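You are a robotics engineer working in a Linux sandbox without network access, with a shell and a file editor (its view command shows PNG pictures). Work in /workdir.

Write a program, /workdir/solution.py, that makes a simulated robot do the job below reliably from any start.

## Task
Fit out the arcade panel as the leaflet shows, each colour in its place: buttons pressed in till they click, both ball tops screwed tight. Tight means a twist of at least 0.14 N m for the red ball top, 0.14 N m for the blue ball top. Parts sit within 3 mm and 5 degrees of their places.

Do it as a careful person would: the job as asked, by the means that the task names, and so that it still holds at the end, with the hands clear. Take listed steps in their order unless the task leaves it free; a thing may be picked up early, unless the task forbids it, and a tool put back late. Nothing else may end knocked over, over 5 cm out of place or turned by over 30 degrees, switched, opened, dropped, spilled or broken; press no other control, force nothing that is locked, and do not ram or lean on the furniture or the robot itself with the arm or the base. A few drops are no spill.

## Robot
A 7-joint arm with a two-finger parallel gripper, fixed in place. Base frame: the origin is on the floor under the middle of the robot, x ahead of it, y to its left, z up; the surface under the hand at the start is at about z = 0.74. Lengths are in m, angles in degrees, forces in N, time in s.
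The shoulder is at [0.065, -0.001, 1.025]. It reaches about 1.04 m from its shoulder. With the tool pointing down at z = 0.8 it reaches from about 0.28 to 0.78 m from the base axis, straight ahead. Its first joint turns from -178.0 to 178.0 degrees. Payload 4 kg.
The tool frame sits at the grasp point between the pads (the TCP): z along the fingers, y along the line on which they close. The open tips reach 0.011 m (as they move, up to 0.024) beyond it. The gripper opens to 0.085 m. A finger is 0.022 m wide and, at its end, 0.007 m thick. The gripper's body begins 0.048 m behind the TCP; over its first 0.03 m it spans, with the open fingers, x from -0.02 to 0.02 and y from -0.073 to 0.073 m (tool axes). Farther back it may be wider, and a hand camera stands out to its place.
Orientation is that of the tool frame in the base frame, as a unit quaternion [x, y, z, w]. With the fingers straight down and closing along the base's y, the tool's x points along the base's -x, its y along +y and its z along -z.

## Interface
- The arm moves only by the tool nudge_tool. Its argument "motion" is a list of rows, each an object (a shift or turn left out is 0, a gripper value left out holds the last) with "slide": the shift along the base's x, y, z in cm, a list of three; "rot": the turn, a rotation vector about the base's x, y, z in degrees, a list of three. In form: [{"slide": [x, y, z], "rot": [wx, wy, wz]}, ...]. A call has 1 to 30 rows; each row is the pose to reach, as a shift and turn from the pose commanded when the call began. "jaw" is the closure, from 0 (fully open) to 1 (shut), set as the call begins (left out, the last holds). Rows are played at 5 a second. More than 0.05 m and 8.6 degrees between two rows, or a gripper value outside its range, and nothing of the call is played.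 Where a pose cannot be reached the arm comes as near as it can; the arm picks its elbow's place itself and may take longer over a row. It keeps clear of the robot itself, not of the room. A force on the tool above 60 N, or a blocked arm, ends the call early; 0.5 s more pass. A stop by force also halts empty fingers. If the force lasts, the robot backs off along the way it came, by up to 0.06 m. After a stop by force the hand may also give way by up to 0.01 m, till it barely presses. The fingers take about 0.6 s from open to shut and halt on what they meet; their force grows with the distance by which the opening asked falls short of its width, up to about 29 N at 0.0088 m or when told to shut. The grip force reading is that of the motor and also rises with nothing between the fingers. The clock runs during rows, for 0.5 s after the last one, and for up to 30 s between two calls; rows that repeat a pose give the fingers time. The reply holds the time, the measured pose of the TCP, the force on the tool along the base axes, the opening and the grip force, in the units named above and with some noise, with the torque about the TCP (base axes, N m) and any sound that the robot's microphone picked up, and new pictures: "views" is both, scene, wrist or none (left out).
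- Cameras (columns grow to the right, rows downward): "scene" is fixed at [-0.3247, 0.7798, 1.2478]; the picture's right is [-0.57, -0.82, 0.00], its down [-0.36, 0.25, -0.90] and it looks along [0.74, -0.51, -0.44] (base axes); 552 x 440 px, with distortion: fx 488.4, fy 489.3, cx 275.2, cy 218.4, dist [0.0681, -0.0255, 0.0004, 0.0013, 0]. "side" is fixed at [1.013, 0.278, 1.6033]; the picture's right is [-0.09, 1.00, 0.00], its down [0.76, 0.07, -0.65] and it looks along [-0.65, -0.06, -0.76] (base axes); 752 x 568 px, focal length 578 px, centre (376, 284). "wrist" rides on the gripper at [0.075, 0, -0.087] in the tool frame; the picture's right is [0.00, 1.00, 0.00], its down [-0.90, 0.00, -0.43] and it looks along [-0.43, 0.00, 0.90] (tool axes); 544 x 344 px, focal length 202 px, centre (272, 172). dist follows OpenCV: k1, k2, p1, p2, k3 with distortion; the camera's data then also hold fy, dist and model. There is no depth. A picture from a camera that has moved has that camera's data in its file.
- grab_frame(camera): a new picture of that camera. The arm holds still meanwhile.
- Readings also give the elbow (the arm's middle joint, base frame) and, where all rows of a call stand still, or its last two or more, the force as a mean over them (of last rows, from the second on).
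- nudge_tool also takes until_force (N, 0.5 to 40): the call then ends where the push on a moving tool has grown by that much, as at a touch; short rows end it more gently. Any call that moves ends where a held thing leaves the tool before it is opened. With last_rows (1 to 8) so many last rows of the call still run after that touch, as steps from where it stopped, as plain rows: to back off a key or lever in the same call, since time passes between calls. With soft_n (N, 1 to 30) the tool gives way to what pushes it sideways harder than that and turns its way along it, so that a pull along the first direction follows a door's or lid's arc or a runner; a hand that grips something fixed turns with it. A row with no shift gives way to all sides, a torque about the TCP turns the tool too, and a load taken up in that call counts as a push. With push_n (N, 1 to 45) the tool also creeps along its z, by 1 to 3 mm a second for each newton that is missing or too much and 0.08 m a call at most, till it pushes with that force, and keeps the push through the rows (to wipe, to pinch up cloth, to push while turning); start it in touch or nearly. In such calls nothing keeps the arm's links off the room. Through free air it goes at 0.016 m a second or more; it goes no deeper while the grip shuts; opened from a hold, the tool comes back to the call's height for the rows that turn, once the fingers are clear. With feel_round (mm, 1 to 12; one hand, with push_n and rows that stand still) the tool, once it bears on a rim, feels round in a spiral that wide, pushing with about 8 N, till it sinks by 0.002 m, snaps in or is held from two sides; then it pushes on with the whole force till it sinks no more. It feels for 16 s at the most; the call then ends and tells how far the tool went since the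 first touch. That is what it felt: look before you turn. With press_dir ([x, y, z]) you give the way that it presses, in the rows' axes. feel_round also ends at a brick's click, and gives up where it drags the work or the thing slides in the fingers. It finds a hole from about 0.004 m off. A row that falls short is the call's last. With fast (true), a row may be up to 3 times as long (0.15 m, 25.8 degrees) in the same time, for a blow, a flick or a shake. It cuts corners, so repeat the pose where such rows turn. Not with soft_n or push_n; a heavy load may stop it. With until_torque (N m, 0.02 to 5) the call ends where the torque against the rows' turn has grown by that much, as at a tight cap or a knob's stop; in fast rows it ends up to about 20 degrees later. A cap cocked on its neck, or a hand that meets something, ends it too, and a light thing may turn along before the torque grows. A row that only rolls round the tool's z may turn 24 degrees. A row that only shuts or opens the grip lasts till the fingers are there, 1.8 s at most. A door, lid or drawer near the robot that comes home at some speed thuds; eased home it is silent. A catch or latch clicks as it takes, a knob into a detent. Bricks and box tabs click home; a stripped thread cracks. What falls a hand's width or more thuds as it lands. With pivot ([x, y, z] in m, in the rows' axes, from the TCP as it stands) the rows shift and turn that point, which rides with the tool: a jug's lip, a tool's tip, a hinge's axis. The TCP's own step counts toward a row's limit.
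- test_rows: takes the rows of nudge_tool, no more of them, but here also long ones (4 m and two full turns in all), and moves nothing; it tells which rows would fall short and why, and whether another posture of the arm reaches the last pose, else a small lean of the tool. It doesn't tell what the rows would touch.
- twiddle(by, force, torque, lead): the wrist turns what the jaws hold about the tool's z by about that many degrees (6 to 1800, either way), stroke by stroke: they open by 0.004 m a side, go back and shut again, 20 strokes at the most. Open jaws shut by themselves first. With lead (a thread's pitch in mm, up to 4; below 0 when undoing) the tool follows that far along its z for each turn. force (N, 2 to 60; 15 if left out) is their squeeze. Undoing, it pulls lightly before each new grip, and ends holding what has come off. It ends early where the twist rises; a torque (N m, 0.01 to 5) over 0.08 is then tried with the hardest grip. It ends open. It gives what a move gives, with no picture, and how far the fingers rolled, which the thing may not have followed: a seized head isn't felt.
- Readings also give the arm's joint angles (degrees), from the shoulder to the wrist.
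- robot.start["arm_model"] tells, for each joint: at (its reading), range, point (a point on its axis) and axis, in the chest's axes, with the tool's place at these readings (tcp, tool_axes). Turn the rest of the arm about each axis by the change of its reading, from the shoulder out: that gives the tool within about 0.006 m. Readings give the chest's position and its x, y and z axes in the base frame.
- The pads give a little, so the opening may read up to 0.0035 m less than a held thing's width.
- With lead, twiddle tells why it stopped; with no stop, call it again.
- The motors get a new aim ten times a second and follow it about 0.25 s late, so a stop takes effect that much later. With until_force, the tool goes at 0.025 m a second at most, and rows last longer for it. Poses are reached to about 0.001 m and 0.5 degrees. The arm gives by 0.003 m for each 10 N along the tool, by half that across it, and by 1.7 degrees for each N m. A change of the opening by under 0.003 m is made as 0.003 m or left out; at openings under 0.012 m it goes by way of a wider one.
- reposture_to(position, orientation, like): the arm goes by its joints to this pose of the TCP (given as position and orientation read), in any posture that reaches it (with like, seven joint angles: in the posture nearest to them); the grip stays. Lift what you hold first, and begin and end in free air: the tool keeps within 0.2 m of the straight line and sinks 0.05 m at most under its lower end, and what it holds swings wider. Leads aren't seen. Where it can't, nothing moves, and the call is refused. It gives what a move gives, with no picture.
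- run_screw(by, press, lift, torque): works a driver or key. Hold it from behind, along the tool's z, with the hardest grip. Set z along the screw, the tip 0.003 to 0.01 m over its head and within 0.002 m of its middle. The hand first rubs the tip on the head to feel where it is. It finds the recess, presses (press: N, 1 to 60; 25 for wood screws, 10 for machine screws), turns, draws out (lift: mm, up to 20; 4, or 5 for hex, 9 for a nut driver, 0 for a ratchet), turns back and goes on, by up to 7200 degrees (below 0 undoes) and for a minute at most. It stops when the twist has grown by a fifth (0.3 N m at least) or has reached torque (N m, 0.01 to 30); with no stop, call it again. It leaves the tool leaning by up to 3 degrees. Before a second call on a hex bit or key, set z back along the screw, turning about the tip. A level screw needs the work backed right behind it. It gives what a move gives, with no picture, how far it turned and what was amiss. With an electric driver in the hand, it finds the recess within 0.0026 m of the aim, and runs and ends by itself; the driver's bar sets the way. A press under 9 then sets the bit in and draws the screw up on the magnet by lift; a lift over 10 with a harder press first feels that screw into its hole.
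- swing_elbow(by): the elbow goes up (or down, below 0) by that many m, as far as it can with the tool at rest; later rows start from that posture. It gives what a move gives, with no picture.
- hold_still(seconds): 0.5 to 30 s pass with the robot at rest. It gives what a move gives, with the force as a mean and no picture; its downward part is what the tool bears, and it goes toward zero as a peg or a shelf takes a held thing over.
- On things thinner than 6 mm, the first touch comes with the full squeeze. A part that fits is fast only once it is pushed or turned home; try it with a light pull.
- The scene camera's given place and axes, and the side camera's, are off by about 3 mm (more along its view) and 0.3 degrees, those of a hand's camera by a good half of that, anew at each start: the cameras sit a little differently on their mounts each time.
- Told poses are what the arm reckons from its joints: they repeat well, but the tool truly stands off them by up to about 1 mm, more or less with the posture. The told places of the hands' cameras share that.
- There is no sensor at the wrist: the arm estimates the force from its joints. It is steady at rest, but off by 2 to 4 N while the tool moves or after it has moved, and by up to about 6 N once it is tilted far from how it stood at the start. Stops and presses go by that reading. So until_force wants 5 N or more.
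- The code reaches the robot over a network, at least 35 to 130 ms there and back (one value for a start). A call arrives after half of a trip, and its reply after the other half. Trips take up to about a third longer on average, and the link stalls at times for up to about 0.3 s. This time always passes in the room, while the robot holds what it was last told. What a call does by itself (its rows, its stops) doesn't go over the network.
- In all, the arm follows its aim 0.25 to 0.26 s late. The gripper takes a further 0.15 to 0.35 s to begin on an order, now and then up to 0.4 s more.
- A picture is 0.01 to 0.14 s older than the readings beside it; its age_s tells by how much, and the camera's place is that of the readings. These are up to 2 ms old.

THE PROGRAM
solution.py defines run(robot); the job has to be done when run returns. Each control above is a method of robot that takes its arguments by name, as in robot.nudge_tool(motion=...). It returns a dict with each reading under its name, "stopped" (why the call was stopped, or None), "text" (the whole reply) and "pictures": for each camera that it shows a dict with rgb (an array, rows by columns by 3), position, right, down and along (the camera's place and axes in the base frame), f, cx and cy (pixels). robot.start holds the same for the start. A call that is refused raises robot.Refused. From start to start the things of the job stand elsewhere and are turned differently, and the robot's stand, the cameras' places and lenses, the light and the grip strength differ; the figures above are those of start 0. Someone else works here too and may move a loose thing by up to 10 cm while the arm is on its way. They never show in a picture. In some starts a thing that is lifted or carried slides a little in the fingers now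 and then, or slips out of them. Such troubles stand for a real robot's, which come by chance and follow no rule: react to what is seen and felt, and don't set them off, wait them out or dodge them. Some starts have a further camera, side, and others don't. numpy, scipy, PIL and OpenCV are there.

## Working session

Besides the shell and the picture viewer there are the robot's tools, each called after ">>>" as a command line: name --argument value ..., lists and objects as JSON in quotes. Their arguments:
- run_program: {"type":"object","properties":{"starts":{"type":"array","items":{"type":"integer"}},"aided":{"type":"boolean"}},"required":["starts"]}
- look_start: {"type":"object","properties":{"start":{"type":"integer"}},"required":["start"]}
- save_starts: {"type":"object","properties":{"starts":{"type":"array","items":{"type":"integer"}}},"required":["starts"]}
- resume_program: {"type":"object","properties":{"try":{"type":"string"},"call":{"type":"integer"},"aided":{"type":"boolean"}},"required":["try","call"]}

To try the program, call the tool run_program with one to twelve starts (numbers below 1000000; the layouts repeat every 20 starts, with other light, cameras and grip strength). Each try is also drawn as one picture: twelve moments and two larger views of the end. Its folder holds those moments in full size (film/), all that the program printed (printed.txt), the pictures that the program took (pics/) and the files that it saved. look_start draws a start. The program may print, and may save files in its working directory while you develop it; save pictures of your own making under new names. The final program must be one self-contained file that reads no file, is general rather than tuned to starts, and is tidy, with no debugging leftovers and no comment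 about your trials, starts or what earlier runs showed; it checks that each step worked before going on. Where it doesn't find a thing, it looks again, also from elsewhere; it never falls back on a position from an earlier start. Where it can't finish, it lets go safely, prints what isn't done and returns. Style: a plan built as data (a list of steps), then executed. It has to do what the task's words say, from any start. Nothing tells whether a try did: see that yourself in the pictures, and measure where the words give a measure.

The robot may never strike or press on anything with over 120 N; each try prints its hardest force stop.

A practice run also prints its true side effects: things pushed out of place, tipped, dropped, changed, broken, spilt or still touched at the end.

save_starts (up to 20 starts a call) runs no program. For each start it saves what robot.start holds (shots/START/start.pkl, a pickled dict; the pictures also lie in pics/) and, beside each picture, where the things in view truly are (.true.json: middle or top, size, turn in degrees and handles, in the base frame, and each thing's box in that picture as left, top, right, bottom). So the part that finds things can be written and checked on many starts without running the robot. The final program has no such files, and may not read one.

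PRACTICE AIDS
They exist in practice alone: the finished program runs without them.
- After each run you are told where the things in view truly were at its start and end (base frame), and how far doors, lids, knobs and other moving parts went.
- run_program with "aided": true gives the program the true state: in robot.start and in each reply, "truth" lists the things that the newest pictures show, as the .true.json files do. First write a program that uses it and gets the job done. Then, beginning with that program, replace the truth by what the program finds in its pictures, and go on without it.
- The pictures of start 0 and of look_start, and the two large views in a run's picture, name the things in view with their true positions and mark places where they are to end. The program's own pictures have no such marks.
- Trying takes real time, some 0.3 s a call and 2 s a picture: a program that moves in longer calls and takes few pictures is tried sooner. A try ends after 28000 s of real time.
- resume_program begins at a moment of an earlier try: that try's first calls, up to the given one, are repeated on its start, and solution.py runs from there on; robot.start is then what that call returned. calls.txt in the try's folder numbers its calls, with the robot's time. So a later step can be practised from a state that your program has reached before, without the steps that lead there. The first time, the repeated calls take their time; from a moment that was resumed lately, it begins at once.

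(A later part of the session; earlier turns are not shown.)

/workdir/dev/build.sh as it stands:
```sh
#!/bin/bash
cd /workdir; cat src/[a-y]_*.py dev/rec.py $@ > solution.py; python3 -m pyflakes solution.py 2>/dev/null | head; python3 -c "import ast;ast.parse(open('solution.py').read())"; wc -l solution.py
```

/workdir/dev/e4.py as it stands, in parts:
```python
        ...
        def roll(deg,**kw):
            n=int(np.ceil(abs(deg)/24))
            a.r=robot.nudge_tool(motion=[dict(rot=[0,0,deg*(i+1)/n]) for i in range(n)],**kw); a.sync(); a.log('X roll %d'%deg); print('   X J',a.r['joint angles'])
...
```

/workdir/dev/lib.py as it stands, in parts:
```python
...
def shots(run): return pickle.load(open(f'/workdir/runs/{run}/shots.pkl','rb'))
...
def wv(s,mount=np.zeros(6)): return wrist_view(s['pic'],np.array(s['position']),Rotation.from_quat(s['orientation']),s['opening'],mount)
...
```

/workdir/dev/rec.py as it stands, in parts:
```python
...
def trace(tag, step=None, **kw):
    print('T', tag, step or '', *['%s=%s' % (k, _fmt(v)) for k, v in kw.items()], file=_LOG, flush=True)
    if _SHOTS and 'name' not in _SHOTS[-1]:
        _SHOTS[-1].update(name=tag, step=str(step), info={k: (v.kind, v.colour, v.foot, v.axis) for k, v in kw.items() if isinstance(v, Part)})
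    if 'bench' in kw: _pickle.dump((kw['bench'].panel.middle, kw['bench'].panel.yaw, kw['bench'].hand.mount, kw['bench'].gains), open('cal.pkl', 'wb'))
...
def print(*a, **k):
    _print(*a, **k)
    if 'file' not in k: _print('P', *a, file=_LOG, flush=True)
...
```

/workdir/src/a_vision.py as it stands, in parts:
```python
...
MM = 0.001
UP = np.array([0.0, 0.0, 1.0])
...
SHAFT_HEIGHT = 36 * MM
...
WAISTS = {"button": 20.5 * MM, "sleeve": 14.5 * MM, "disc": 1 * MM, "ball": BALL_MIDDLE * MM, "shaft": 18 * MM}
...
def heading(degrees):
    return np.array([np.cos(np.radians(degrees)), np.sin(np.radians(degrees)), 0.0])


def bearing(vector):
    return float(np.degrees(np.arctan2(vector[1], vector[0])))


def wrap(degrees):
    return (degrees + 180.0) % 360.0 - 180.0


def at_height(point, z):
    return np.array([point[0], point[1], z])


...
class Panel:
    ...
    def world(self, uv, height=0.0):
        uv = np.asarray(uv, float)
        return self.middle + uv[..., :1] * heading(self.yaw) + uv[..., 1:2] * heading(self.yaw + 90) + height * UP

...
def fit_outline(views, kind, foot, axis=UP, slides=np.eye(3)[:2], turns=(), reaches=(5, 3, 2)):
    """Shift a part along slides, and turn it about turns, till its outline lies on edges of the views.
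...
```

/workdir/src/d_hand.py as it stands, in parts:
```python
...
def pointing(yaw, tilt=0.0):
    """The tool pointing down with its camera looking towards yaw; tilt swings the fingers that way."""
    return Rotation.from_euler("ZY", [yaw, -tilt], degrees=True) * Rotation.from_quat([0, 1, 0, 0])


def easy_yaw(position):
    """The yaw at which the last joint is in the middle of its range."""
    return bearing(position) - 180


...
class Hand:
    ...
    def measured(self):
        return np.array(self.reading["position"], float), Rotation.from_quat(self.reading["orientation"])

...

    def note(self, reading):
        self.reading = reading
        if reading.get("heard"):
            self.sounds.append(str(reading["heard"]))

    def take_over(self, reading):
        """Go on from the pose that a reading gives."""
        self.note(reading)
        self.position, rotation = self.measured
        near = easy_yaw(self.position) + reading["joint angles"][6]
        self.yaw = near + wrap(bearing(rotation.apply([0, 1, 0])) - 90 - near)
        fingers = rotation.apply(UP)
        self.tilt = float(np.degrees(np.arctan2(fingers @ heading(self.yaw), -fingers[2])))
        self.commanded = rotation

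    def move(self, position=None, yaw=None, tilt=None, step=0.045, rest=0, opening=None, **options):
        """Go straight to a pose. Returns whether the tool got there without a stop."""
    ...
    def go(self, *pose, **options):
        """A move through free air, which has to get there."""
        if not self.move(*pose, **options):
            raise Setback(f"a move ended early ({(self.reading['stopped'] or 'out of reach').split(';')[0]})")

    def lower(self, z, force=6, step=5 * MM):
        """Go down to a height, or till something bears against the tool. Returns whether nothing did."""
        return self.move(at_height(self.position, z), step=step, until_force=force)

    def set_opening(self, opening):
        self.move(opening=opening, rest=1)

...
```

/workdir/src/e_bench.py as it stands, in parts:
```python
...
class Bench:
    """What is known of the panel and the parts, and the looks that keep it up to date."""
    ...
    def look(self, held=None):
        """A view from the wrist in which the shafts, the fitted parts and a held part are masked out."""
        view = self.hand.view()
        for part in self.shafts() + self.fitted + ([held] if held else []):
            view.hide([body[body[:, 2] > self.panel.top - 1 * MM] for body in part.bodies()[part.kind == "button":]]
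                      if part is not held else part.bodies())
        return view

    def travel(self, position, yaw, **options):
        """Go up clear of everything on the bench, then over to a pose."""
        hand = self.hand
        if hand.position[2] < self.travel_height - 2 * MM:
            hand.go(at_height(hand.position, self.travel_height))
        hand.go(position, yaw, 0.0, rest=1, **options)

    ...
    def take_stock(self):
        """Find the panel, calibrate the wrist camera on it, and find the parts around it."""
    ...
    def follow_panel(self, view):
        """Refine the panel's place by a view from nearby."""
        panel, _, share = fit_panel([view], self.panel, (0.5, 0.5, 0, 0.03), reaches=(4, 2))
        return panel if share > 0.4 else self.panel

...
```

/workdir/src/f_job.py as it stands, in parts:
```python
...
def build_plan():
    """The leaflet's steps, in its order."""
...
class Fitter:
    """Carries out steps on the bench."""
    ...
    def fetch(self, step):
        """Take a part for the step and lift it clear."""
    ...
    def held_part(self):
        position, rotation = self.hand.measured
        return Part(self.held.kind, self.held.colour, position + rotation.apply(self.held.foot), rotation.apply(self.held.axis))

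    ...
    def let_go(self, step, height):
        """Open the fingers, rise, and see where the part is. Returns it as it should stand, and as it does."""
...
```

```bash
cd /workdir/runs && sed -n '553,625p' 009_start33/log.txt | cut -c1-200 | grep -v picture; echo; sed -n '563,572p;596,660p' 009_start36/log.txt | cut -c1-200 | grep -v picture
```

```text
T C red ball at player 1 stick view=#97 held=<red ball [-194.9  143.7  125. ] ax[  0   0 100] m0.00 > shift=[-0.4  0.3  0. ]
c393 nudge t491.5 [-195.4  144.2  145.4] y-135 o34.8 F [0.7, -0.3, 0.8] Tz 0.17   
c394 nudge t493.2 [-194.7  144.   136.7] y-135 o34.8 F [0.5, -0.5, -0.2] Tz 0.09 {'until_force': 5} stopped in row 6: the force on the tool changed by as much as was asked; the commanded pose now lies
T lowered red ball at player 1 stick above=0.0003
c395 twidd t557.1 [-194.5  144.2  134.7] y55 o50.8 F [1.0, -0.7, -0.3] Tz -0.13 {'by': 1800, 'force': 15, 'torque': 0.3, 'lead': 1.0}  {'fingers rolled': 890.0, 'strokes': 6}
c396 twidd t617.6 [-194.9  144.9  134.2] y55 o50.8 F [1.8, -1.6, -0.2] Tz 0.08 {'by': 1800, 'force': 15, 'torque': 0.3, 'lead': 1.0}  {'fingers rolled': 720.0, 'strokes': 5}
c397 twidd t669.9 [-195.   145.1  134.3] y-119 o50.4 F [1.5, -0.7, 0.5] Tz 0.27 {'by': 1800, 'force': 15, 'torque': 0.3, 'lead': 1.0} the twist at the wrist rose to the torque asked for {'fingers roll
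c398 nudge t670.9 [-195.3  144.7  134.3] y-135 o50.4 F [0.3, -2.5, 0.1] Tz 0.14   
c399 nudge t672.5 [-194.7  145.   134.7] y-135 o34.8 F [-0.3, -1.8, -0.3] Tz 0.09 {'jaw': 1.0}  
c400 nudge t673.2 [-194.7  145.   134.7] y-136 o34.8 F [-1.1, -1.5, 1.9] Tz 0.37   
c401 nudge t674.0 [-194.7  145.   134.7] y-137 o34.8 F [0.2, -1.2, 2.5] Tz 0.72   
T twists  twists=[0.3700, 0.7200]
c402 nudge t675.2 [-194.9  145.   133.7] y-138 o49.9 F [1.1, -0.5, -0.9] Tz 0.17 {'jaw': 0.4117647058823529}  
c403 nudge t676.4 [-194.5  145.   181.4] y-138 o49.9 F [1.1, 0.2, 0.8] Tz 0.21   
T D red ball at player 1 stick view=#98 seen=<red ball [-194.8  144.2  101.6] ax[  0   0 100] m0.85 > due=<red ball [-194.8  144.2  100.4] ax[  0   0 100] m0.00 >
P done: red ball at player 1 stick
c405 nudge t679.5 [247.6 -28.7 183.4] y-90 o52.8 F [0.6, -0.8, 0.6] Tz 0.13 {'jaw': 0.3882352941176471}  
T A blue ball at player 2 stick spot=<blue button [221.4  -1.   -2.6] ax[  0   0 100] m0.00 > part=<blue ball [221.8  -0.9   4.7] ax[  0   0 100] m0.82 >
c407 nudge t681.0 [221.7  -0.8 183.2] y-90 o52.8 F [1.3, -0.7, -0.3] Tz 0.23   
c408 nudge t682.9 [221.8  -0.8  69.8] y-90 o52.8 F [0.6, -1.0, 1.1] Tz 0.02   
c409 nudge t685.1 [222.1  -0.8  35. ] y-90 o52.8 F [0.4, -2.0, -1.5] Tz 0.16 {'until_force': 6}  
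T B blue ball at player 2 stick fits=[<blue ball [221.2  -1.4   5.8] ax[  0   0 100] m0.65 >, <blue button [221.1  -1.    0.5] ax[  0   0 100] m0.38 >]
c411 nudge t686.6 [222.1  -0.9  35.5] y-90 o33.7 F [-0.1, -2.7, -0.8] Tz 0.11 {'jaw': 1.0}  
T gripped blue ball at player 2 stick view=#101 held=<blue ball [ 0.4 -0.  29.7] ax[   0    0 -100] m0.00 >
c413 nudge t688.6 [221.5  -1.5  54.2] y-90 o33.7 F [0.0, -0.3, -0.5] Tz 0.14   
c414 nudge t690.0 [221.4  -1.1 183.8] y-90 o33.7 F [0.2, -0.7, -1.3] Tz 0.14   
c415 nudge t692.0 [ 45. 144. 184.] y-135 o33.7 F [0.2, -0.3, 1.0] Tz 0.0   
T C blue ball at player 2 stick view=#102 held=<blue ball [ 44.9 144.5 154.3] ax[  0  -1 100] m0.00 > shift=[-0.2 -0.3  0. ]
c417 nudge t693.0 [ 44.5 143.4 144.9] y-135 o33.7 F [0.2, -0.4, -0.3] Tz 0.05   
c418 nudge t694.5 [ 45.1 143.5 135.3] y-135 o33.7 F [1.3, -1.2, 0.8] Tz 0.03 {'until_force': 5} stopped in row 5: the force on the tool changed by as much as was asked; the commanded pose now lies on 
T lowered blue ball at player 2 stick above=-0.0003
c419 twidd t759.5 [ 45.4 144.7 134.3] y15 o49.3 F [-0.5, -0.4, 0.2] Tz 0.14 {'by': 1800, 'force': 15, 'torque': 0.3, 'lead': 1.0}  {'fingers rolled': 930.0, 'strokes': 6}
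c420 twidd t819.6 [ 27.8 144.9 124.3] y-225 o0.0 F [-0.1, -1.6, 1.0] Tz 0.13 {'by': 1800, 'force': 15, 'torque': 0.3, 'lead': 1.0} the grip shut on nothing {'fingers rolled': 360.0, 'strokes': 5}
c421 nudge t820.6 [ 27.4 144.2 125.3] y-207 o0.0 F [-1.2, -0.1, 0.7] Tz 0.05  stopped in row 3: the held thing left the tool; the commanded pose is now the measured one {'stopped in row 3': 'the held 
P blue ball at player 2 stick: a move ended early (stopped in row 3: the held thing left the tool); trying again
T setback blue ball at player 2 stick view=#103
c423 nudge t821.6 [ 27.4 143.8 184.2] y-207 o0.0 F [0.9, -1.6, 1.2] Tz 0.12   
c424 nudge t824.4 [221.2 -33.2 270. ] y-135 o0.0 F [0.6, -1.2, -1.0] Tz -0.02   
c426 nudge t825.6 [199.9 -27.1 269.8] y-135 o0.0 F [-0.3, 0.3, 0.7] Tz 0.07   
c428 nudge t827.5 [199.8 123.  269.6] y-135 o0.0 F [0.1, 0.0, 0.4] Tz 0.13   
c430 nudge t831.5 [-19.  136.  183.6] y-225 o51.7 F [0.8, -1.8, 0.6] Tz 0.0 {'jaw': 0.3882352941176471}  
c432 nudge t833.2 [ 17.7 152.2 183.5] y-225 o51.7 F [0.3, 0.7, -0.4] Tz 0.16 {'jaw': 0.3882352941176471}  
c434 nudge t836.9 [ 64.5 120.3 270. ] y-135 o51.7 F [0.5, -1.8, 0.3] Tz 0.04   
c436 nudge t838.4 [ -0.3 122.9 269.8] y-135 o51.7 F [1.6, -0.4, 0.3] Tz 0.21   
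c438 nudge t841.8 [ 22.6 124.3 183. ] y-210 o51.7 F [1.0, -1.3, 0.3] Tz 0.14 {'jaw': 0.3882352941176471}  
c440 nudge t845.0 [ 68.4 105.1 269.9] y-135 o51.7 F [1.0, -2.2, 0.8] Tz 0.06   
c442 nudge t846.5 [ -0.4 122.8 269.7] y-135 o51.7 F [0.1, 0.5, 0.7] Tz 0.23   
c444 nudge t849.8 [ 22.3 124.7 183. ] y-210 o51.7 F [0.2, 0.5, -0.4] Tz 0.24 {'jaw': 0.3882352941176471}  
c446 nudge t853.0 [ 68.4 104.9 269.8] y-135 o51.7 F [-0.3, -1.2, 0.6] Tz 0.18   
c448 nudge t855.2 [  0.8 123.2 270.1] y-135 o51.7 F [-1.6, -1.8, 0.9] Tz 0.07   
c450 nudge t857.7 [ 93.4  95.7 183.6] y-105 o51.7 F [0.3, -1.2, 1.1] Tz 0.27 {'jaw': 0.3882352941176471}  
T A blue ball at player 2 stick spot=<blue button [ 64.5 139.9  67.4] ax[  0   0 100] m0.00 > part=<blue ball [ 57.3 144.6  93.1] ax[  0   0 100] m0.54 >

c396 twidd t650.6 [-194.9  144.1  133.5] y-118 o50.4 F [0.0, 0.9, 0.7] Tz -0.2 {'by': 1800, 'force': 15, 'torque': 0.3, 'lead': 1.0} the twist at the wrist rose to the torque asked for {'fingers rolle
c397 nudge t651.7 [-194.7  144.5  133.4] y-135 o50.4 F [1.4, -0.1, -0.1] Tz -0.18   
c398 nudge t653.2 [-195.2  144.4  133.6] y-135 o34.7 F [0.1, 0.2, 0.7] Tz -0.2 {'jaw': 1.0}  
c399 nudge t654.0 [-195.2  144.4  133.6] y-136 o34.7 F [1.0, 0.0, 0.6] Tz 0.07   
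c400 nudge t654.7 [-195.2  144.4  133.6] y-137 o34.7 F [1.5, 0.9, 0.7] Tz 0.34   
c401 nudge t655.5 [-195.2  144.2  133.6] y-138 o34.7 F [1.0, 0.1, 1.1] Tz 0.45   
T twists  twists=[0.0700, 0.3400, 0.4500]
c402 nudge t656.8 [-195.2  144.3  133.7] y-139 o50.0 F [1.0, 0.5, 1.4] Tz -0.23 {'jaw': 0.4117647058823529}  
c403 nudge t658.0 [-194.9  143.6  181.6] y-139 o50.0 F [0.1, 0.5, 1.1] Tz -0.28   
c421 twidd t851.4 [ 45.1 144.5 133.1] y-180 o49.7 F [1.3, 0.1, 1.1] Tz -0.15 {'by': 1800, 'force': 15, 'torque': 0.3, 'lead': 1.0} the twist at the wrist rose to the torque asked for {'fingers rolled'
c422 nudge t853.1 [ 45.5 144.5 133.4] y-135 o49.7 F [1.3, -0.4, 1.1] Tz -0.16   
c423 nudge t854.4 [ 45.  144.5 133.6] y-135 o34.4 F [0.3, 1.1, 2.2] Tz -0.17 {'jaw': 1.0}  
c424 nudge t855.2 [ 45.  144.5 133.6] y-136 o34.4 F [1.0, 0.1, 3.3] Tz 0.11   
c425 nudge t855.9 [ 45.  144.4 133.6] y-137 o34.0 F [1.6, 0.0, 1.1] Tz 0.17   
c426 nudge t856.7 [ 45.  144.4 133.5] y-139 o34.0 F [1.4, 0.0, 0.9] Tz 0.26   
c427 nudge t857.4 [ 44.9 144.3 133.5] y-140 o34.0 F [2.0, -0.5, 0.7] Tz 0.34   
T twists  twists=[0.1100, 0.1700, 0.2600, 0.3400]
c428 twidd t869.1 [ 45.  144.5 133.4] y-149 o50.0 F [1.1, 0.1, 1.0] Tz -0.16 {'by': 1800, 'force': 15, 'torque': 0.3, 'lead': 1.0} the twist at the wrist rose to the torque asked for {'fingers rolled'
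c429 nudge t870.0 [ 44.8 144.5 133.5] y-135 o50.0 F [0.6, 0.3, 1.8] Tz -0.27   
c430 nudge t871.8 [ 45.  144.5 133.6] y-135 o34.4 F [0.7, 0.4, 2.1] Tz -0.28 {'jaw': 1.0}  
c431 nudge t872.6 [ 45.  144.5 133.6] y-136 o34.4 F [1.4, -0.1, 1.0] Tz 0.15   
c432 nudge t873.3 [ 45.  144.5 133.6] y-137 o34.0 F [1.1, 0.6, 1.1] Tz 0.16   
c433 nudge t874.0 [ 45.  144.5 133.6] y-139 o34.0 F [0.8, -0.9, 0.4] Tz 0.26   
c434 nudge t874.8 [ 45.  144.5 133.5] y-140 o34.0 F [0.3, -0.7, 0.9] Tz 0.32   
T twists  twists=[0.1500, 0.1600, 0.2600, 0.3200]
c435 twidd t886.5 [ 45.  144.7 133.4] y-149 o49.7 F [0.2, 0.4, 1.3] Tz -0.15 {'by': 1800, 'force': 15, 'torque': 0.3, 'lead': 1.0} the twist at the wrist rose to the torque asked for {'fingers rolled'
c436 nudge t887.4 [ 45.3 144.7 133.6] y-135 o50.0 F [0.8, 0.2, 0.6] Tz -0.27   
c437 nudge t889.2 [ 45.  144.7 133.7] y-135 o34.4 F [0.6, 0.2, 0.3] Tz -0.25 {'jaw': 1.0}  
c438 nudge t890.0 [ 45.  144.7 133.7] y-136 o34.4 F [0.5, 0.4, 1.0] Tz 0.08   
c439 nudge t890.7 [ 45.  144.8 133.7] y-137 o34.0 F [1.4, 0.0, 0.8] Tz 0.2   
c440 nudge t891.4 [ 45.  144.9 133.6] y-139 o34.0 F [1.7, -0.4, 2.0] Tz 0.09   
c441 nudge t892.2 [ 45.  144.9 133.6] y-140 o34.0 F [1.9, -0.4, 1.7] Tz 0.21   
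T twists  twists=[0.0800, 0.2000, 0.0900, 0.2100]
c442 twidd t903.9 [ 45.1 145.  133.5] y-151 o50.0 F [1.2, -0.2, -0.2] Tz -0.16 {'by': 1800, 'force': 15, 'torque': 0.3, 'lead': 1.0} the twist at the wrist rose to the torque asked for {'fingers rolle
c443 nudge t904.8 [ 45.  145.  133.7] y-135 o50.0 F [0.9, 1.0, 0.9] Tz -0.12   
c444 nudge t906.1 [ 45.  145.  133.7] y-135 o34.4 F [1.3, 0.6, 1.5] Tz -0.11 {'jaw': 1.0}  
c445 nudge t906.9 [ 45.  145.  133.7] y-136 o34.4 F [1.2, 0.4, 0.9] Tz 0.18   
c446 nudge t907.6 [ 45.  145.  133.7] y-137 o34.0 F [1.7, -0.3, 1.9] Tz 0.19   
c447 nudge t908.4 [ 45.  145.  133.7] y-139 o34.0 F [3.3, 0.2, 1.3] Tz 0.24   
c448 nudge t909.1 [ 45.  145.1 133.7] y-140 o34.0 F [2.3, 0.0, 2.1] Tz 0.15   
T twists  twists=[0.1800, 0.1900, 0.2400, 0.1500]
P blue ball at player 2 stick: the ball top does not get tight; trying again
T setback blue ball at player 2 stick view=#102
c450 nudge t910.6 [ 43.6 135.7 133.9] y-141 o34.0 F [1.1, -0.5, -4.6] Tz -0.12  stopped in row 2: the arm was blocked; the commanded pose is now the measured one {'stops so far': 1, 'stopped in row 2'
c451 nudge t912.0 [ 41.4 125.2 134.5] y-142 o34.0 F [-1.8, -2.2, -4.4] Tz -0.27  stopped in row 2: the arm was blocked; the commanded pose is now the measured one {'stops so far': 2, 'stopped in row 2
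c452 nudge t913.5 [ 39.5 116.3 135.8] y-142 o34.0 F [3.3, 1.4, -23.5] Tz -0.11  stopped in row 2: the arm was blocked; the commanded pose is now the measured one {'stops so far': 3, 'stopped in row 2'
c453 nudge t914.9 [ 38.1 114.1 139.3] y-142 o33.7 F [9.5, 5.1, -26.6] Tz -0.24  stopped in row 2: the arm was blocked; the commanded pose is now the measured one {'stops so far': 4, 'stopped in row 2'
c454 nudge t915.6 [ 35.3 106.3 150.2] y-142 o33.7 F [6.8, 6.7, -31.9] Tz -0.4   {'stops so far': 4}
c455 nudge t916.9 [ 19.1  53.3 269.5] y-138 o0.0 F [1.5, 0.7, 3.3] Tz -0.23  stopped in row 4: the held thing left the tool; the commanded pose is now the measured one {'stops so far': 4, 'stopped in 
c456 nudge t919.6 [400.7 123.2 264.9] y-135 o0.0 F [0.3, 0.5, 2.3] Tz -0.15   {'stops so far': 4}
c458 nudge t922.5 [ -1.6 124.  269.8] y-135 o0.0 F [1.3, 0.2, 0.5] Tz -0.12   {'stops so far': 4}
c460 nudge t925.0 [179.6 258.9 269.8] y-135 o0.0 F [1.4, 0.1, 0.3] Tz -0.24   {'out of reach, approached as far as the arm can': 'row 6 (row 6: joint 4 at its end (1 is at the shoulder); short by 0.02
c461 nudge t925.9 [181.7 259.1 269.7] y-135 o0.0 F [1.1, 0.7, 1.5] Tz -0.23   {'out of reach, approached as far as the arm can': 'row 1 (row 1: joint 4 at its end (1 is at the shoulder); short by 0.04
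c462 nudge t927.8 [ -0.9 273.3 269.9] y-135 o0.0 F [0.9, 0.5, 1.7] Tz -0.21   {'stops so far': 4}
c464 nudge t930.6 [-200.9  -26.8  270.1] y-135 o0.0 F [1.2, 0.0, 0.9] Tz -0.16   {'stops so far': 4}
c466 nudge t933.0 [ 54.4  31.1 183.1] y-165 o52.7 F [0.9, 0.9, 1.5] Tz -0.26 {'jaw': 0.3882352941176471}  {'stops so far': 4}
c468 nudge t936.0 [-177.3   46.6  183. ] y-195 o52.7 F [1.2, 0.3, 0.4] Tz -0.14 {'jaw': 0.3882352941176471}  {'stops so far': 4}
T A blue ball at player 2 stick spot=<blue button [-134.7   72.6   67.3] ax[  0   0 100] m0.00 > part=<blue ball [-133.8   72.6   78.2] ax[  0   0 100] m0.31 >
c470 nudge t937.4 [-133.1   72.4  183. ] y-210 o52.7 F [0.5, 0.0, 2.0] Tz -0.29   {'stops so far': 4}
c471 nudge t938.3 [-133.    72.8  143.5] y-210 o52.7 F [1.1, 0.9, 0.6] Tz -0.18   {'stops so far': 4}
c472 nudge t941.2 [-134.2   72.3  109.1] y-210 o52.7 F [1.6, 0.0, 0.9] Tz -0.16 {'until_force': 6}  {'stops so far': 4}
T B blue ball at player 2 stick fits=[<blue ball [-133.6   72.6   78.8] ax[  0   0 100] m0.21 >, <blue button [-134.7   72.2   69. ] ax[  0   0 100] m0.15 >]
P blue ball at player 2 stick: the part is not between the fingers; trying again
T setback blue ball at player 2 stick view=#110
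c475 nudge t943.1 [-133.7   72.9  182.9] y-210 o52.7 F [1.0, 0.0, 1.1] Tz -0.15   {'stops so far': 4}
```

View /workdir/runs/009_start33/film.png

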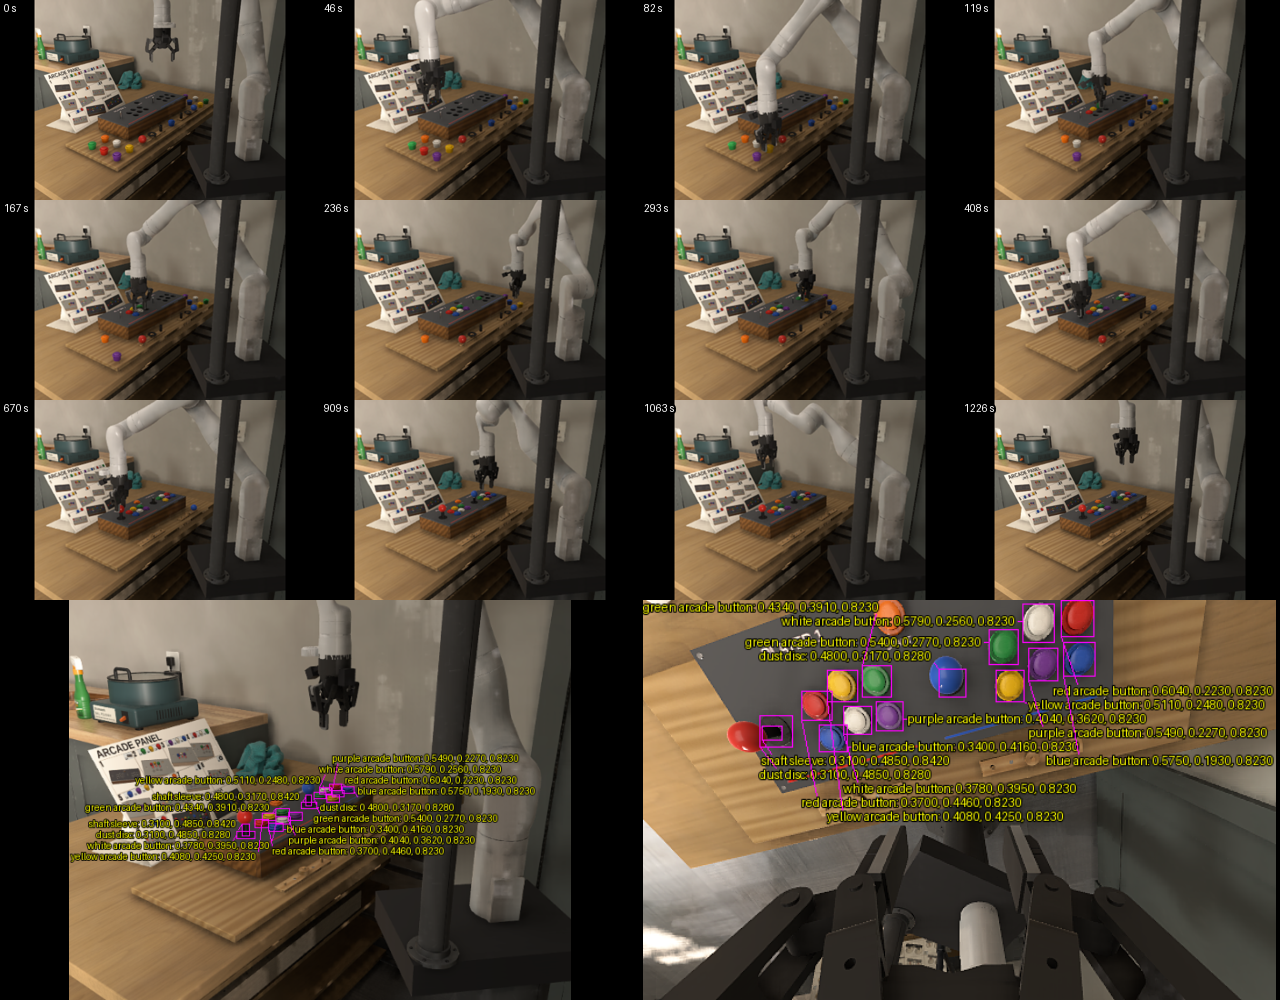

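```bash
cd /workdir/runs && grep "^T [ABD].*sleeve\|^T [ABD].*disc\|^T [BD].*ball" 009_start3*/log.txt | cut -c10-250 | sed 's/ax\[  0   0 100\]//g; s/at player//; s/log.txt:T//' | tr -s ' ' | head -60; cat ../dev/show.py ../dev/mont.py
```

```text
33/ B red button 1 back 1 fits=[<red button [-370.1 71.6 -0.7] m0.52 >, <red ball [-370.2 71.2 1.5] m0.34 >]
33/ B blue button 1 front 1 fits=[<blue button [-0. -1. 0.8] m0.80 >, <blue ball [-0.1 -1.4 1.6] m0.47 >]
33/ B red button 2 back 3 fits=[<red button [299.3 140.5 -1.4] m0.53 >, <red ball [299.6 140. 8.9] m0.27 >]
33/ B blue button 2 front 3 fits=[<blue button [300.2 70.9 0.3] m0.77 >, <blue ball [299.4 70.8 0.8] m0.46 >]
33/ A black sleeve 1 stick spot=<black sleeve [-88.9 -2.7 3.4] m0.00 > part=<black sleeve [-88.8 -0.8 7.7] m0.93 >
33/ B black sleeve 1 stick fits=[<black sleeve [-88.9 -1.1 6.1] m0.74 >, <black disc [-90.3 -0.4 19.3] m0.23 >]
33/ D black sleeve 1 stick view=#78 seen=<black sleeve [-194.8 144.2 70.3] m0.64 > due=<black sleeve [-194.8 144.2 69.9] m0.00 >
33/ A black sleeve 2 stick spot=<black sleeve [89.7 -2.9 3.4] m0.00 > part=<black sleeve [89.4 -0.9 6.6] m0.87 >
33/ B black sleeve 2 stick fits=[<black sleeve [89.2 -1.1 6.1] m0.74 >, <black disc [89.3 -0.1 19.4] m0.25 >]
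33/ D black sleeve 2 stick view=#83 seen=<black sleeve [ 45.2 144.1 71.2] m0.71 > due=<black sleeve [ 45.2 144.1 69.9] m0.00 >
33/ A black disc 1 stick spot=<black disc [-154.5 -0.3 16.9] m0.00 > part=<black disc [-155. -0.7 17. ] m0.88 >
33/ B black disc 1 stick fits=[<black disc [-155.1 -0.9 16.1] m0.80 >, <black sleeve [-155.5 -1.1 2.9] m0.31 >]
33/ D black disc 1 stick view=#88 seen=<black disc [-194.8 144.2 71.8] m0.61 > due=<black disc [-194.8 144.2 69.9] m0.00 >
33/ A black disc 2 stick spot=<black disc [155.6 -0.4 16.9] m0.00 > part=<black disc [155.1 -0.7 18.1] m0.90 >
33/ B black disc 2 stick fits=[<black disc [155.1 -1.1 16. ] m0.70 >, <black sleeve [154.6 -1.9 2.2] m0.24 >]
33/ D black disc 2 stick view=#93 seen=<black disc [ 45.2 144.1 70.4] m0.54 > due=<black disc [ 45.2 144.1 69.9] m0.00 >
33/ B red ball 1 stick fits=[<red ball [-221. -0.8 6.3] m0.66 >, <red button [-221.4 -0. 6.9] m0.51 >]
33/ D red ball 1 stick view=#98 seen=<red ball [-194.8 144.2 101.6] m0.85 > due=<red ball [-194.8 144.2 100.4] m0.00 >
33/ B blue ball 2 stick fits=[<blue ball [221.2 -1.4 5.8] m0.65 >, <blue button [221.1 -1. 0.5] m0.38 >]
33/ B blue ball 2 stick fits=[<blue button [ 57.4 145. 90.1] m0.38 >, <blue ball [ 57.1 144.9 94.4] m0.32 >]
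34/ B red button 1 back 1 fits=[<red button [-369.7 71.3 0.9] m0.64 >, <red ball [-369.1 70.8 0.1] m0.48 >]
34/ B blue button 1 front 1 fits=[<blue button [ 0.3 -0.9 0.7] m0.67 >, <blue ball [ 0.2 -1.3 0.2] m0.45 >]
34/ B red button 2 back 3 fits=[<red button [300.5 141.4 1.3] m0.56 >, <red ball [300. 141.1 2.3] m0.42 >]
34/ B blue button 2 front 3 fits=[<blue button [299.9 70.8 1. ] m0.64 >, <blue ball [299.3 70.6 1.4] m0.41 >]
34/ A black sleeve 1 stick spot=<black sleeve [-184.7 157.9 73.6] m0.00 > part=<black sleeve [-183.5 156. 72.9] m0.15 >
34/ B black sleeve 1 stick fits=[<black sleeve [-181.8 155.9 72. ] m0.13 >, <black disc [-183.2 156.1 86.3] m0.10 >]
34/ A black sleeve 1 stick spot=<black sleeve [-180.2 158.6 73.6] m0.00 > part=<black sleeve [-178.9 157.7 76.6] m0.31 >
34/ B black sleeve 1 stick fits=[<black sleeve [-179.1 157.9 78.1] m0.26 >, <black disc [-177.6 158.8 91.9] m0.09 >]
34/ A black sleeve 1 stick spot=<black sleeve [-180.4 158.1 73.6] m0.00 > part=<black sleeve [-179.1 159.6 71.3] m0.23 >
34/ B black sleeve 1 stick fits=[<black sleeve [-179. 159. 67.9] m0.17 >, <black disc [-179.8 158.2 81.3] m0.09 >]
34/ A black sleeve 1 stick spot=<black sleeve [-178.8 159.5 73.6] m0.00 > part=<black sleeve [-178.7 157.9 67.7] m0.22 >
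34/ B black sleeve 1 stick fits=[<black sleeve [-179.9 157.9 66. ] m0.18 >, <black disc [-176.9 159.4 84.4] m0.11 >]
34/ A black sleeve 1 stick spot=<black sleeve [-179.4 159.4 73.6] m0.00 > part=<black sleeve [-180. 157.3 61.8] m0.18 >
34/ B black sleeve 1 stick fits=[<black sleeve [-181.2 153.9 51.6] m0.28 >, <black disc [-179. 156.9 76.5] m0.15 >]
34/ A black sleeve 1 stick spot=<black sleeve [-110.7 176.6 73.6] m0.00 > part=<black sleeve [-110.4 177.4 73.6] m0.00 >
34/ B black sleeve 1 stick fits=[<black sleeve [-111.5 178.5 75.4] m0.19 >, <black disc [-108.3 177.6 89.2] m0.18 >]
36/ B red button 1 back 1 fits=[<red button [-370.8 72.2 0.3] m0.59 >, <red ball [-371.1 72.8 -0.6] m0.44 >]
36/ B blue button 1 front 1 fits=[<blue button [-1.1 -0.1 -0.4] m0.60 >, <blue ball [-1.1 -0.3 1.3] m0.45 >]
36/ B red button 2 back 3 fits=[<red button [299.2 142.1 -0.1] m0.56 >, <red ball [298.5 141.7 -0.2] m0.40 >]
36/ B blue button 2 front 3 fits=[<blue button [298.7 71.7 -1.2] m0.60 >, <blue ball [299.2 71.6 6.3] m0.40 >]
36/ A black sleeve 1 stick spot=<black sleeve [-89.1 -2.1 3.3] m0.00 > part=<black sleeve [-89.3 0.3 9.2] m0.88 >
36/ B black sleeve 1 stick fits=[<black sleeve [-89.6 -0.1 6.5] m0.87 >, <black disc [-91.4 0.4 19.9] m0.27 >]
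36/ D black sleeve 1 stick view=#77 seen=<black sleeve [-195.6 145.1 70.7] m0.67 > due=<black sleeve [-195.6 145.1 69.8] m0.00 >
36/ A black sleeve 2 stick spot=<black sleeve [88.8 -2. 3.3] m0.00 > part=<black sleeve [88.6 0.3 8.9] m0.76 >
36/ B black sleeve 2 stick fits=[<black sleeve [88.3 -0.1 6.4] m0.85 >, <black disc [88.8 1.1 21.4] m0.27 >]
36/ D black sleeve 2 stick view=#82 seen=<black sleeve [ 44.4 145.1 70.9] m0.69 > due=<black sleeve [ 44.4 145.1 69.8] m0.00 >
36/ A black disc 1 stick spot=<black disc [-154.7 0.8 16.8] m0.00 > part=<black disc [-155.4 0.2 16.9] m0.85 >
36/ B black disc 1 stick fits=[<black disc [-155.5 0. 16.3] m0.70 >, <black sleeve [-155.4 0.2 4.1] m0.26 >]
36/ D black disc 1 stick view=#87 seen=<black disc [-195.6 145.1 69. ] m0.59 > due=<black disc [-195.6 145.1 69.8] m0.00 >
36/ A black disc 2 stick spot=<black disc [154.5 0.8 16.8] m0.00 > part=<black disc [154.2 0.3 17.1] m0.91 >
36/ B black disc 2 stick fits=[<black disc [154.3 -0. 16.2] m0.79 >, <black sleeve [154.9 2.6 6.8] m0.29 >]
36/ D black disc 2 stick view=#92 seen=<black disc [ 44.4 145.1 70. ] m0.40 > due=<black disc [ 44.4 145.1 69.8] m0.00 >
36/ B red ball 1 stick fits=[<red ball [-221.7 0.1 7. ] m0.73 >, <red button [-221.7 0.5 5. ] m0.49 >]
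36/ D red ball 1 stick view=#97 seen=<red ball [-195.6 145.1 102. ] m0.90 > due=<red ball [-195.6 145.1 100.3] m0.00 >
36/ B blue ball 2 stick fits=[<blue ball [220.2 0. 6.2] m0.69 >, <blue button [220.5 0.4 5.2] m0.46 >]
36/ B blue ball 2 stick fits=[<blue ball [-133.6 72.6 78.8] m0.21 >, <blue button [-134.7 72.2 69. ] m0.15 >]
36/ B blue ball 2 stick fits=[<blue ball [-136.3 70.4 64.2] m0.24 >, <blue button [-137.2 69.4 59.6] m0.22 >]
36/ B blue ball 2 stick fits=[<blue button [-137.7 69.5 61. ] m0.22 >, <blue ball [-136.6 71.2 68.5] m0.18 >]
36/ B blue ball 2 stick fits=[<blue button [-134.1 73.3 71. ] m0.16 >, <blue ball [-134.8 72.9 76.8] m0.14 >]
37/ B red button 1 back 1 fits=[<red button [-369.8 71.7 0.4] m0.65 >, <red ball [-371.7 71.1 1. ] m0.37 >]
import sys,pickle,cv2
from mont import mont
run=sys.argv[1]; scale=float(sys.argv[2]); cols=int(sys.argv[3]); names=sys.argv[4:]; crop=None
if ',' in names[0]: crop=list(map(int,names[0].split(','))); names=names[1:]
S=pickle.load(open(f'/workdir/runs/{run}/shots.pkl','rb'))
ims=[]
for n in names:
    for i,s in enumerate(S):
        if s['name']==n or (n.endswith('*') and s['name'].startswith(n[:-1])) or n=='#%d'%i:
            im=s['pic']['rgb'][:,:,::-1]
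            if crop: im=im[crop[1]:crop[3],crop[0]:crop[2]]
            im=cv2.resize(im,None,fx=scale,fy=scale,interpolation=cv2.INTER_CUBIC)
            cv2.putText(im,'%d %s'%(i,s['name']),(5,18),0,0.55,(0,255,255),1); ims.append(im)
mont(ims,'/workdir/pics/m1.png',1,cols)
import sys,cv2,numpy as np
def mont(files,out,scale=1.8,cols=2,crop=None):
    ims=[]
    for f in files:
        im=cv2.imread(f) if isinstance(f,str) else f
        if crop: im=im[crop[1]:crop[3],crop[0]:crop[2]]
        im=cv2.resize(im,None,fx=scale,fy=scale,interpolation=cv2.INTER_CUBIC)
        if isinstance(f,str): cv2.putText(im,f.split('/')[-1],(5,18),0,0.55,(0,255,255),1)
        ims.append(im)
    H=max(i.shape[0] for i in ims);W=max(i.shape[1] for i in ims)
    ims=[cv2.copyMakeBorder(i,0,H-i.shape[0],0,W-i.shape[1],0) for i in ims]
    while len(ims)%cols: ims.append(np.zeros_like(ims[0]))
    cv2.imwrite(out,np.vstack([np.hstack(ims[i:i+cols]) for i in range(0,len(ims),cols)]))
if __name__=='__main__':
    out,scale,cols=sys.argv[1],float(sys.argv[2]),int(sys.argv[3])
    fs=sys.argv[4:];crop=None
    if ',' in fs[0]: crop=list(map(int,fs[0].split(',')));fs=fs[1:]
    mont(fs,out,scale,cols,crop)
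```

```bash
cd /workdir/dev && cat > t14.py <<'EOF'
from lib import *
import sys
for run in sys.argv[1:]:
    S=shots(run); mid,yaw,mount,gains=pickle.load(open(f'/workdir/runs/{run}/cal.pkl','rb'))
    out=[]
    for i,s in enumerate(S):
        if s['name']=='C':
            v=wv(s,mount); kind,col,foot,axis=s['info']['held']; R=Rotation.from_quat(s['orientation'])
            f,a,m=fit_outline([v],kind,foot,axis,R.apply(np.eye(3)),[R.apply([0,1,0])] if kind!='ball' else [],(5,3,2,2))
            d=R.inv().apply(f+a*WAISTS[kind]-foot-axis*WAISTS[kind])*1000
            out.append('%s%s %s t%.0f m%.2f o%.1f'%(col[:3],kind[:2],np.round(d,1),np.degrees(np.arcsin(R.inv().apply(a)[0])),m,s['opening']*1000))
    print(run); print('\n'.join(' | '.join(out[i:i+4]) for i in range(0,len(out),4)))
EOF
python3 t14.py 009_start33 009_start34 009_start36 009_start37; python3 show.py 009_start33 2 7 222,110,322,230 C
```

```text
009_start33
redbu [-1.1 -0.3 -1.1] t-1 m0.63 o33.7 | yelbu [ 0.1  0.5 -0.5] t1 m0.68 o33.7 | grebu [ 0.1 -0.6 -0.2] t-1 m0.81 o33.7 | blubu [-0.5  0.2  0.5] t-1 m0.75 o34.1
whibu [ 0.4  0.3 -0.2] t2 m0.69 o34.1 | purbu [-0.3 -0.8  0.2] t-1 m0.76 o33.7 | grebu [ 0.2  0.2 -0.2] t-2 m0.69 o33.7 | whibu [ 0.5 -0.3 -0. ] t-0 m0.75 o33.7
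redbu [ 1.   0.7 -3.2] t-0 m0.66 o33.7 | yelbu [ 0.3 -0.5 -2.1] t-1 m0.75 o33.7 | purbu [0.1 0.4 0.3] t0 m0.71 o33.7 | blubu [-0.6 -0.5  0.2] t-1 m0.85 o33.7
orabu [-0.4 -0.7  1.3] t-0 m0.60 o33.7 | blasl [ 0.1 -0.1  0.2] t-0 m0.79 o14.3 | blasl [-0.2 -0.2  0.3] t0 m0.76 o14.3 | bladi [-1.1 -0.   1.1] t1 m0.70 o40.0
bladi [-0.8  0.2  0.2] t0 m0.70 o40.0 | redba [ 0.4 -0.1 -0.4] t-0 m0.74 o34.8 | bluba [-0.6 -0.1 -0.5] t-0 m0.83 o33.7
009_start34
redbu [ 0.9 -0.4 -1.3] t0 m0.53 o33.5 | yelbu [ 0.6  0.3 -0.9] t0 m0.71 o33.5 | grebu [-0.  -0.4 -0.1] t-1 m0.84 o33.5 | blubu [0.3 0.  0. ] t0 m0.73 o33.5
whibu [-0.   0.2 -0.4] t-1 m0.79 o34.0 | purbu [-0.7  0.5  0.6] t1 m0.67 o33.5 | grebu [ 1.1  0.2 -1.1] t-0 m0.72 o33.5 | whibu [ 0.8  0.4 -1.5] t1 m0.79 o33.5
redbu [-0.2  0.   1.7] t3 m0.64 o33.5 | yelbu [ 0.  -0.3 -0.9] t0 m0.68 o33.5 | purbu [0.5 0.8 0. ] t1 m0.62 o34.0 | blubu [-0.3  0.3  1.8] t1 m0.66 o33.5
orabu [-0.3 -0.4 -0.3] t-2 m0.67 o33.5
009_start36
redbu [ 3.  -0.6 -3.5] t1 m0.56 o33.7 | yelbu [-1.8 -0.7  2.4] t0 m0.59 o34.0 | grebu [-0.5  0.1  0. ] t-3 m0.79 o33.7 | blubu [ 0.7 -0.6 -2.8] t0 m0.82 o33.1
whibu [-1.3 -0.9  0.4] t-3 m0.72 o33.1 | purbu [-0.2 -0.3 -0.2] t-1 m0.80 o33.7 | grebu [ 0.4 -0.4  0.1] t0 m0.78 o33.7 | whibu [-0.1 -1.2 -0. ] t-0 m0.84 o33.7
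redbu [-0.2 -0.7  1. ] t2 m0.58 o33.7 | yelbu [-0.  -0.9  0.1] t-1 m0.67 o34.0 | purbu [-0.4 -0.7  0.1] t1 m0.73 o33.7 | blubu [-0.1 -0.5  0.3] t-0 m0.67 o33.7
orabu [ 0.3 -0.4 -0.4] t-0 m0.89 o33.7 | blasl [-0.5 -0.4  0. ] t-0 m0.91 o14.4 | blasl [-0.3 -0.6  1. ] t-0 m0.91 o14.4 | bladi [-0.8 -0.3  1. ] t1 m0.82 o40.0
bladi [-1.  -0.5  0.7] t1 m0.83 o38.3 | redba [-0.2 -0.7  0.3] t0 m0.87 o34.7 | bluba [ 0.4 -0.5 -0.7] t-0 m0.87 o33.7
009_start37
redbu [-0.8  0.2 -0.1] t-0 m0.68 o33.6 | yelbu [ 0.2  0.3 -1.2] t-0 m0.76 o33.6 | grebu [-1.3  0.2  0.2] t-4 m0.79 o33.6 | blubu [ 0.2  0.5 -0.1] t0 m0.72 o33.6
whibu [ 1.3  0.5 -1.7] t-0 m0.73 o33.6 | purbu [-0.7  0.4  0.5] t-0 m0.70 o33.6 | grebu [-0.6  0.4  0.3] t-1 m0.70 o33.6 | whibu [ 0.4  0.1 -0.2] t-1 m0.70 o33.6
redbu [-0.1 -0.1  0.1] t-0 m0.70 o33.6 | yelbu [-0.9  0.8 -0.1] t-1 m0.79 o33.9 | purbu [-0.   0.2  0.1] t0 m0.84 o33.6 | blubu [ 0.3  0.1 -0.2] t-1 m0.82 o33.6
orabu [-0.7  0.5  0.5] t-5 m0.70 o33.6 | blasl [-0.2  0.3  0. ] t0 m0.94 o14.3 | blasl [ 0.   0.3 -0.1] t-0 m0.99 o14.3 | bladi [-1.1  0.4  0.6] t0 m0.85 o39.9
bladi [ 0.2  0.5 -0. ] t0 m0.84 o39.9 | redba [-0.2  0.4 -0.2] t0 m0.84 o34.7 | bluba [-0.4  0.3 -0.9] t0 m0.69 o34.7
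```

View /workdir/pics/m1.png

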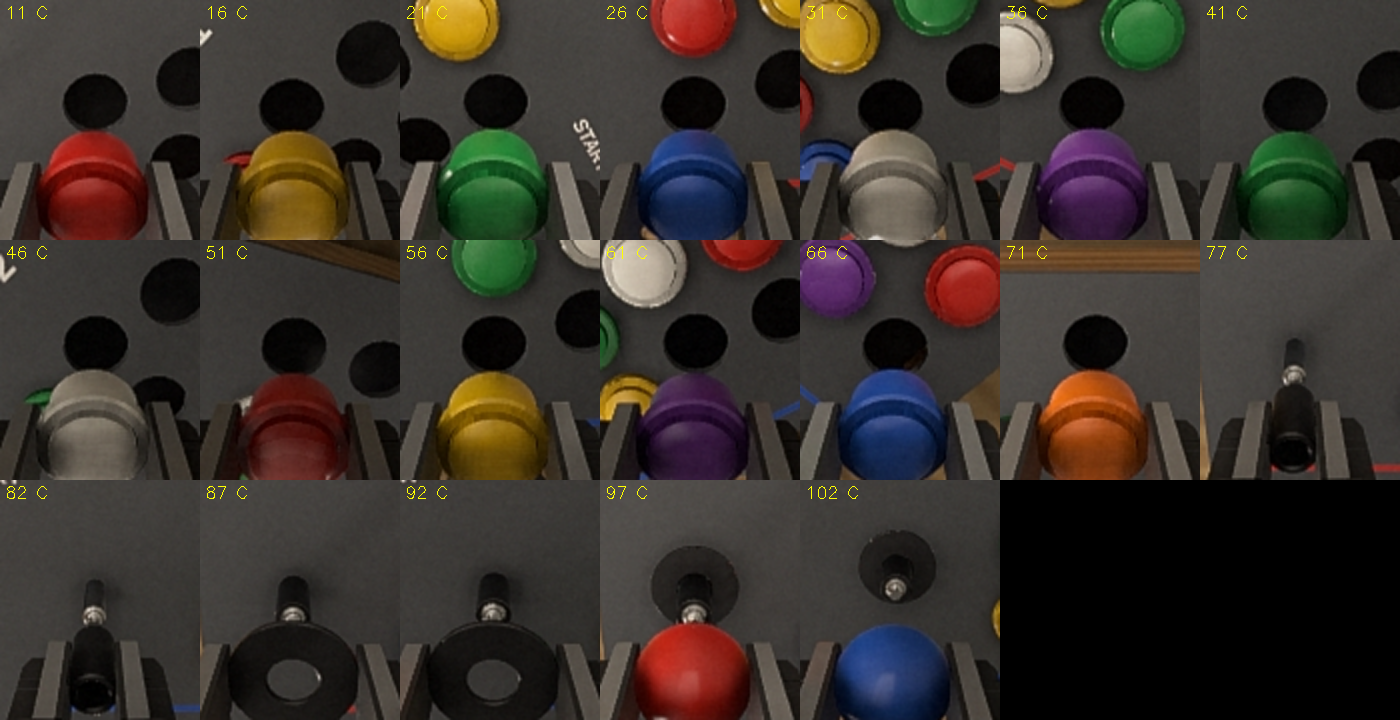

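```bash
cd /workdir && python3 - <<'EOF'
import pickle
s=pickle.load(open('shots/0/start.pkl','rb'))
print([j['range'] for j in s['arm_model']['joints']] if 'joints' in s['arm_model'] else s['arm_model'])
print({k:v for k,v in s.items() if 'allow' in k})
EOF
python3 - <<'EOF'
import re
p='/workdir/src/d_hand.py'; t=open(p).read()
t=t.replace('''    def set_opening(self, opening):''','''    def roll(self, yaw, **options):
        """Turn about the tool's own axis. Returns whether the tool got there without a stop."""
        angles = np.linspace(0, self.yaw - yaw, int(abs(self.yaw - yaw) / 20) + 2)[1:]
        self.note(self.robot.nudge_tool(motion=[{"rot": self.commanded.apply(angle * UP).tolist()} for angle in angles],
                                        **options))
        if self.reading["stopped"]:
            yaw = self.measured_yaw()
        self.commanded = self.commanded * Rotation.from_rotvec((self.yaw - yaw) * UP, degrees=True)
        self.yaw = yaw
        return not self.reading["stopped"]

    def set_opening(self, opening):''')
t=t.replace('''        near = easy_yaw(self.position) + reading["joint angles"][6]
        self.yaw = near + wrap(bearing(rotation.apply([0, 1, 0])) - 90 - near)
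''','''        self.yaw = self.measured_yaw()
''')
t=t.replace('''    def note(self, reading):''','''    def measured_yaw(self):
        """The yaw, counted on without a jump over the whole range of the last joint."""
        position, rotation = self.measured
        near = easy_yaw(position) + self.reading["joint angles"][6]
        return near + wrap(bearing(rotation.apply([0, 1, 0])) - 90 - near)

    def note(self, reading):''')
open(p,'w').write(t)
EOF
cat > dev/x1.py <<'EOF'

def _run(robot):
    import os
    rng=np.random.default_rng(int.from_bytes(os.urandom(4),'little'))
    bench=Bench(robot); fitter=Fitter(bench); hand=bench.hand
    bench.take_stock(); trace("stock", None, bench=bench)
    for step in build_plan()[-2:]:
        fitter.fetch(step)
        seat=bench.panel.world(step.place,SHAFT_HEIGHT); easy=easy_yaw(seat); yaw=easy+60
        bench.travel(at_height(seat - pointing(yaw).apply(fitter.held.foot), bench.travel_height), yaw)
        panel=bench.follow_panel(bench.look(fitter.held_part()))
        aim=panel.world(step.place,SHAFT_HEIGHT)-hand.rotation.apply(fitter.held.foot)
        d=heading(rng.uniform(0,360))
        for off in (6,4.5,3,2,1,0):
            hand.go(aim+d*off*MM+9*MM*UP,yaw)
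            hand.lower(aim[2]-8*MM,force=5,step=3*MM); z=hand.measured[0][2]-aim[2]
            r=hand.roll(easy-140,until_torque=0.25)
            z0=hand.position[2]
            caught=not hand.lower(z0+7*MM,force=7,step=2*MM)
            print(step.colour,'off',off,'z %.1f'%(z/MM),'rolled',r,'caught',caught,'up %.1f'%((hand.measured[0][2]-aim[2])/MM),hand.sounds)
            if caught: break
        hand.go(at_height(hand.position,z0-0.5*MM)); fitter.held=None
        total=200
        for k in range(9):
            hand.move(opening=0.045,rest=1)
            hand.roll(easy+150)
            hand.move(aim-min(total/360,5.5)*MM*UP,opening=0.0347-0.0045,rest=2)
            y=hand.yaw; free=hand.roll(easy-150,until_torque=0.15); total+=y-hand.yaw
            if not free and total>1500: break
        print('total %.0f'%total,'strokes',k+1,'grip',hand.reading['grasp_force'])
        hand.set_opening(0.045); hand.roll(easy); hand.set_opening(0.0)
        T=[robot.hold_still(seconds=0.6)['wrist_torque'][2] for _ in range(2)]
        for k in range(5):
            hand.roll(hand.yaw-1.5); T.append(hand.reading['wrist_torque'][2])
        T+=[robot.hold_still(seconds=0.6)['wrist_torque'][2] for _ in range(2)]
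        print('T',T,hand.sounds,'grip',hand.reading['grasp_force'])
        due,seen=fitter.let_go(step,30.5*MM); bench.fitted.append(due); print('foot %.1f'%((seen.foot[2]-bench.panel.top)/MM))
EOF
dev/build.sh dev/x1.py
```

```text
{'at': [81.61, 6.77, -0.76, 84.87, 0.09, 88.37, 97.62], 'range': [[-175.0, 175.0], [-126.0, 126.0], [-175.0, 175.0], [2.0, 145.0], [-175.0, 175.0], [-117.0, 117.0], [-175.0, 175.0]], 'point': [[0.06, 0.0, -0.1284], [0.0653, -0.0008, 0.0], [0.0752, 0.0228, 0.2089], [0.0725, 0.0482, 0.4178], [0.0939, 0.2555, 0.4119], [0.1078, 0.3605, 0.4089], [0.1076, 0.3605, 0.2414]], 'axis': [[0.0, 0.0, 1.0], [-0.9893, 0.1458, 0.0], [-0.0172, -0.1165, -0.993], [-0.9911, 0.1328, 0.0016], [-0.1327, -0.9907, 0.0285], [-0.9911, 0.1328, 0.0], [0.0, 0.0, 1.0]], 'slides': [False, False, False, False, False, False, False], 'tcp': [0.1076, 0.3605, 0.0994], 'tool_axes': [[-1.0, 0.0003, 0.0], [0.0003, 1.0, 0.0], [0.0, 0.0, -1.0]]}
{}
1171 solution.py
```

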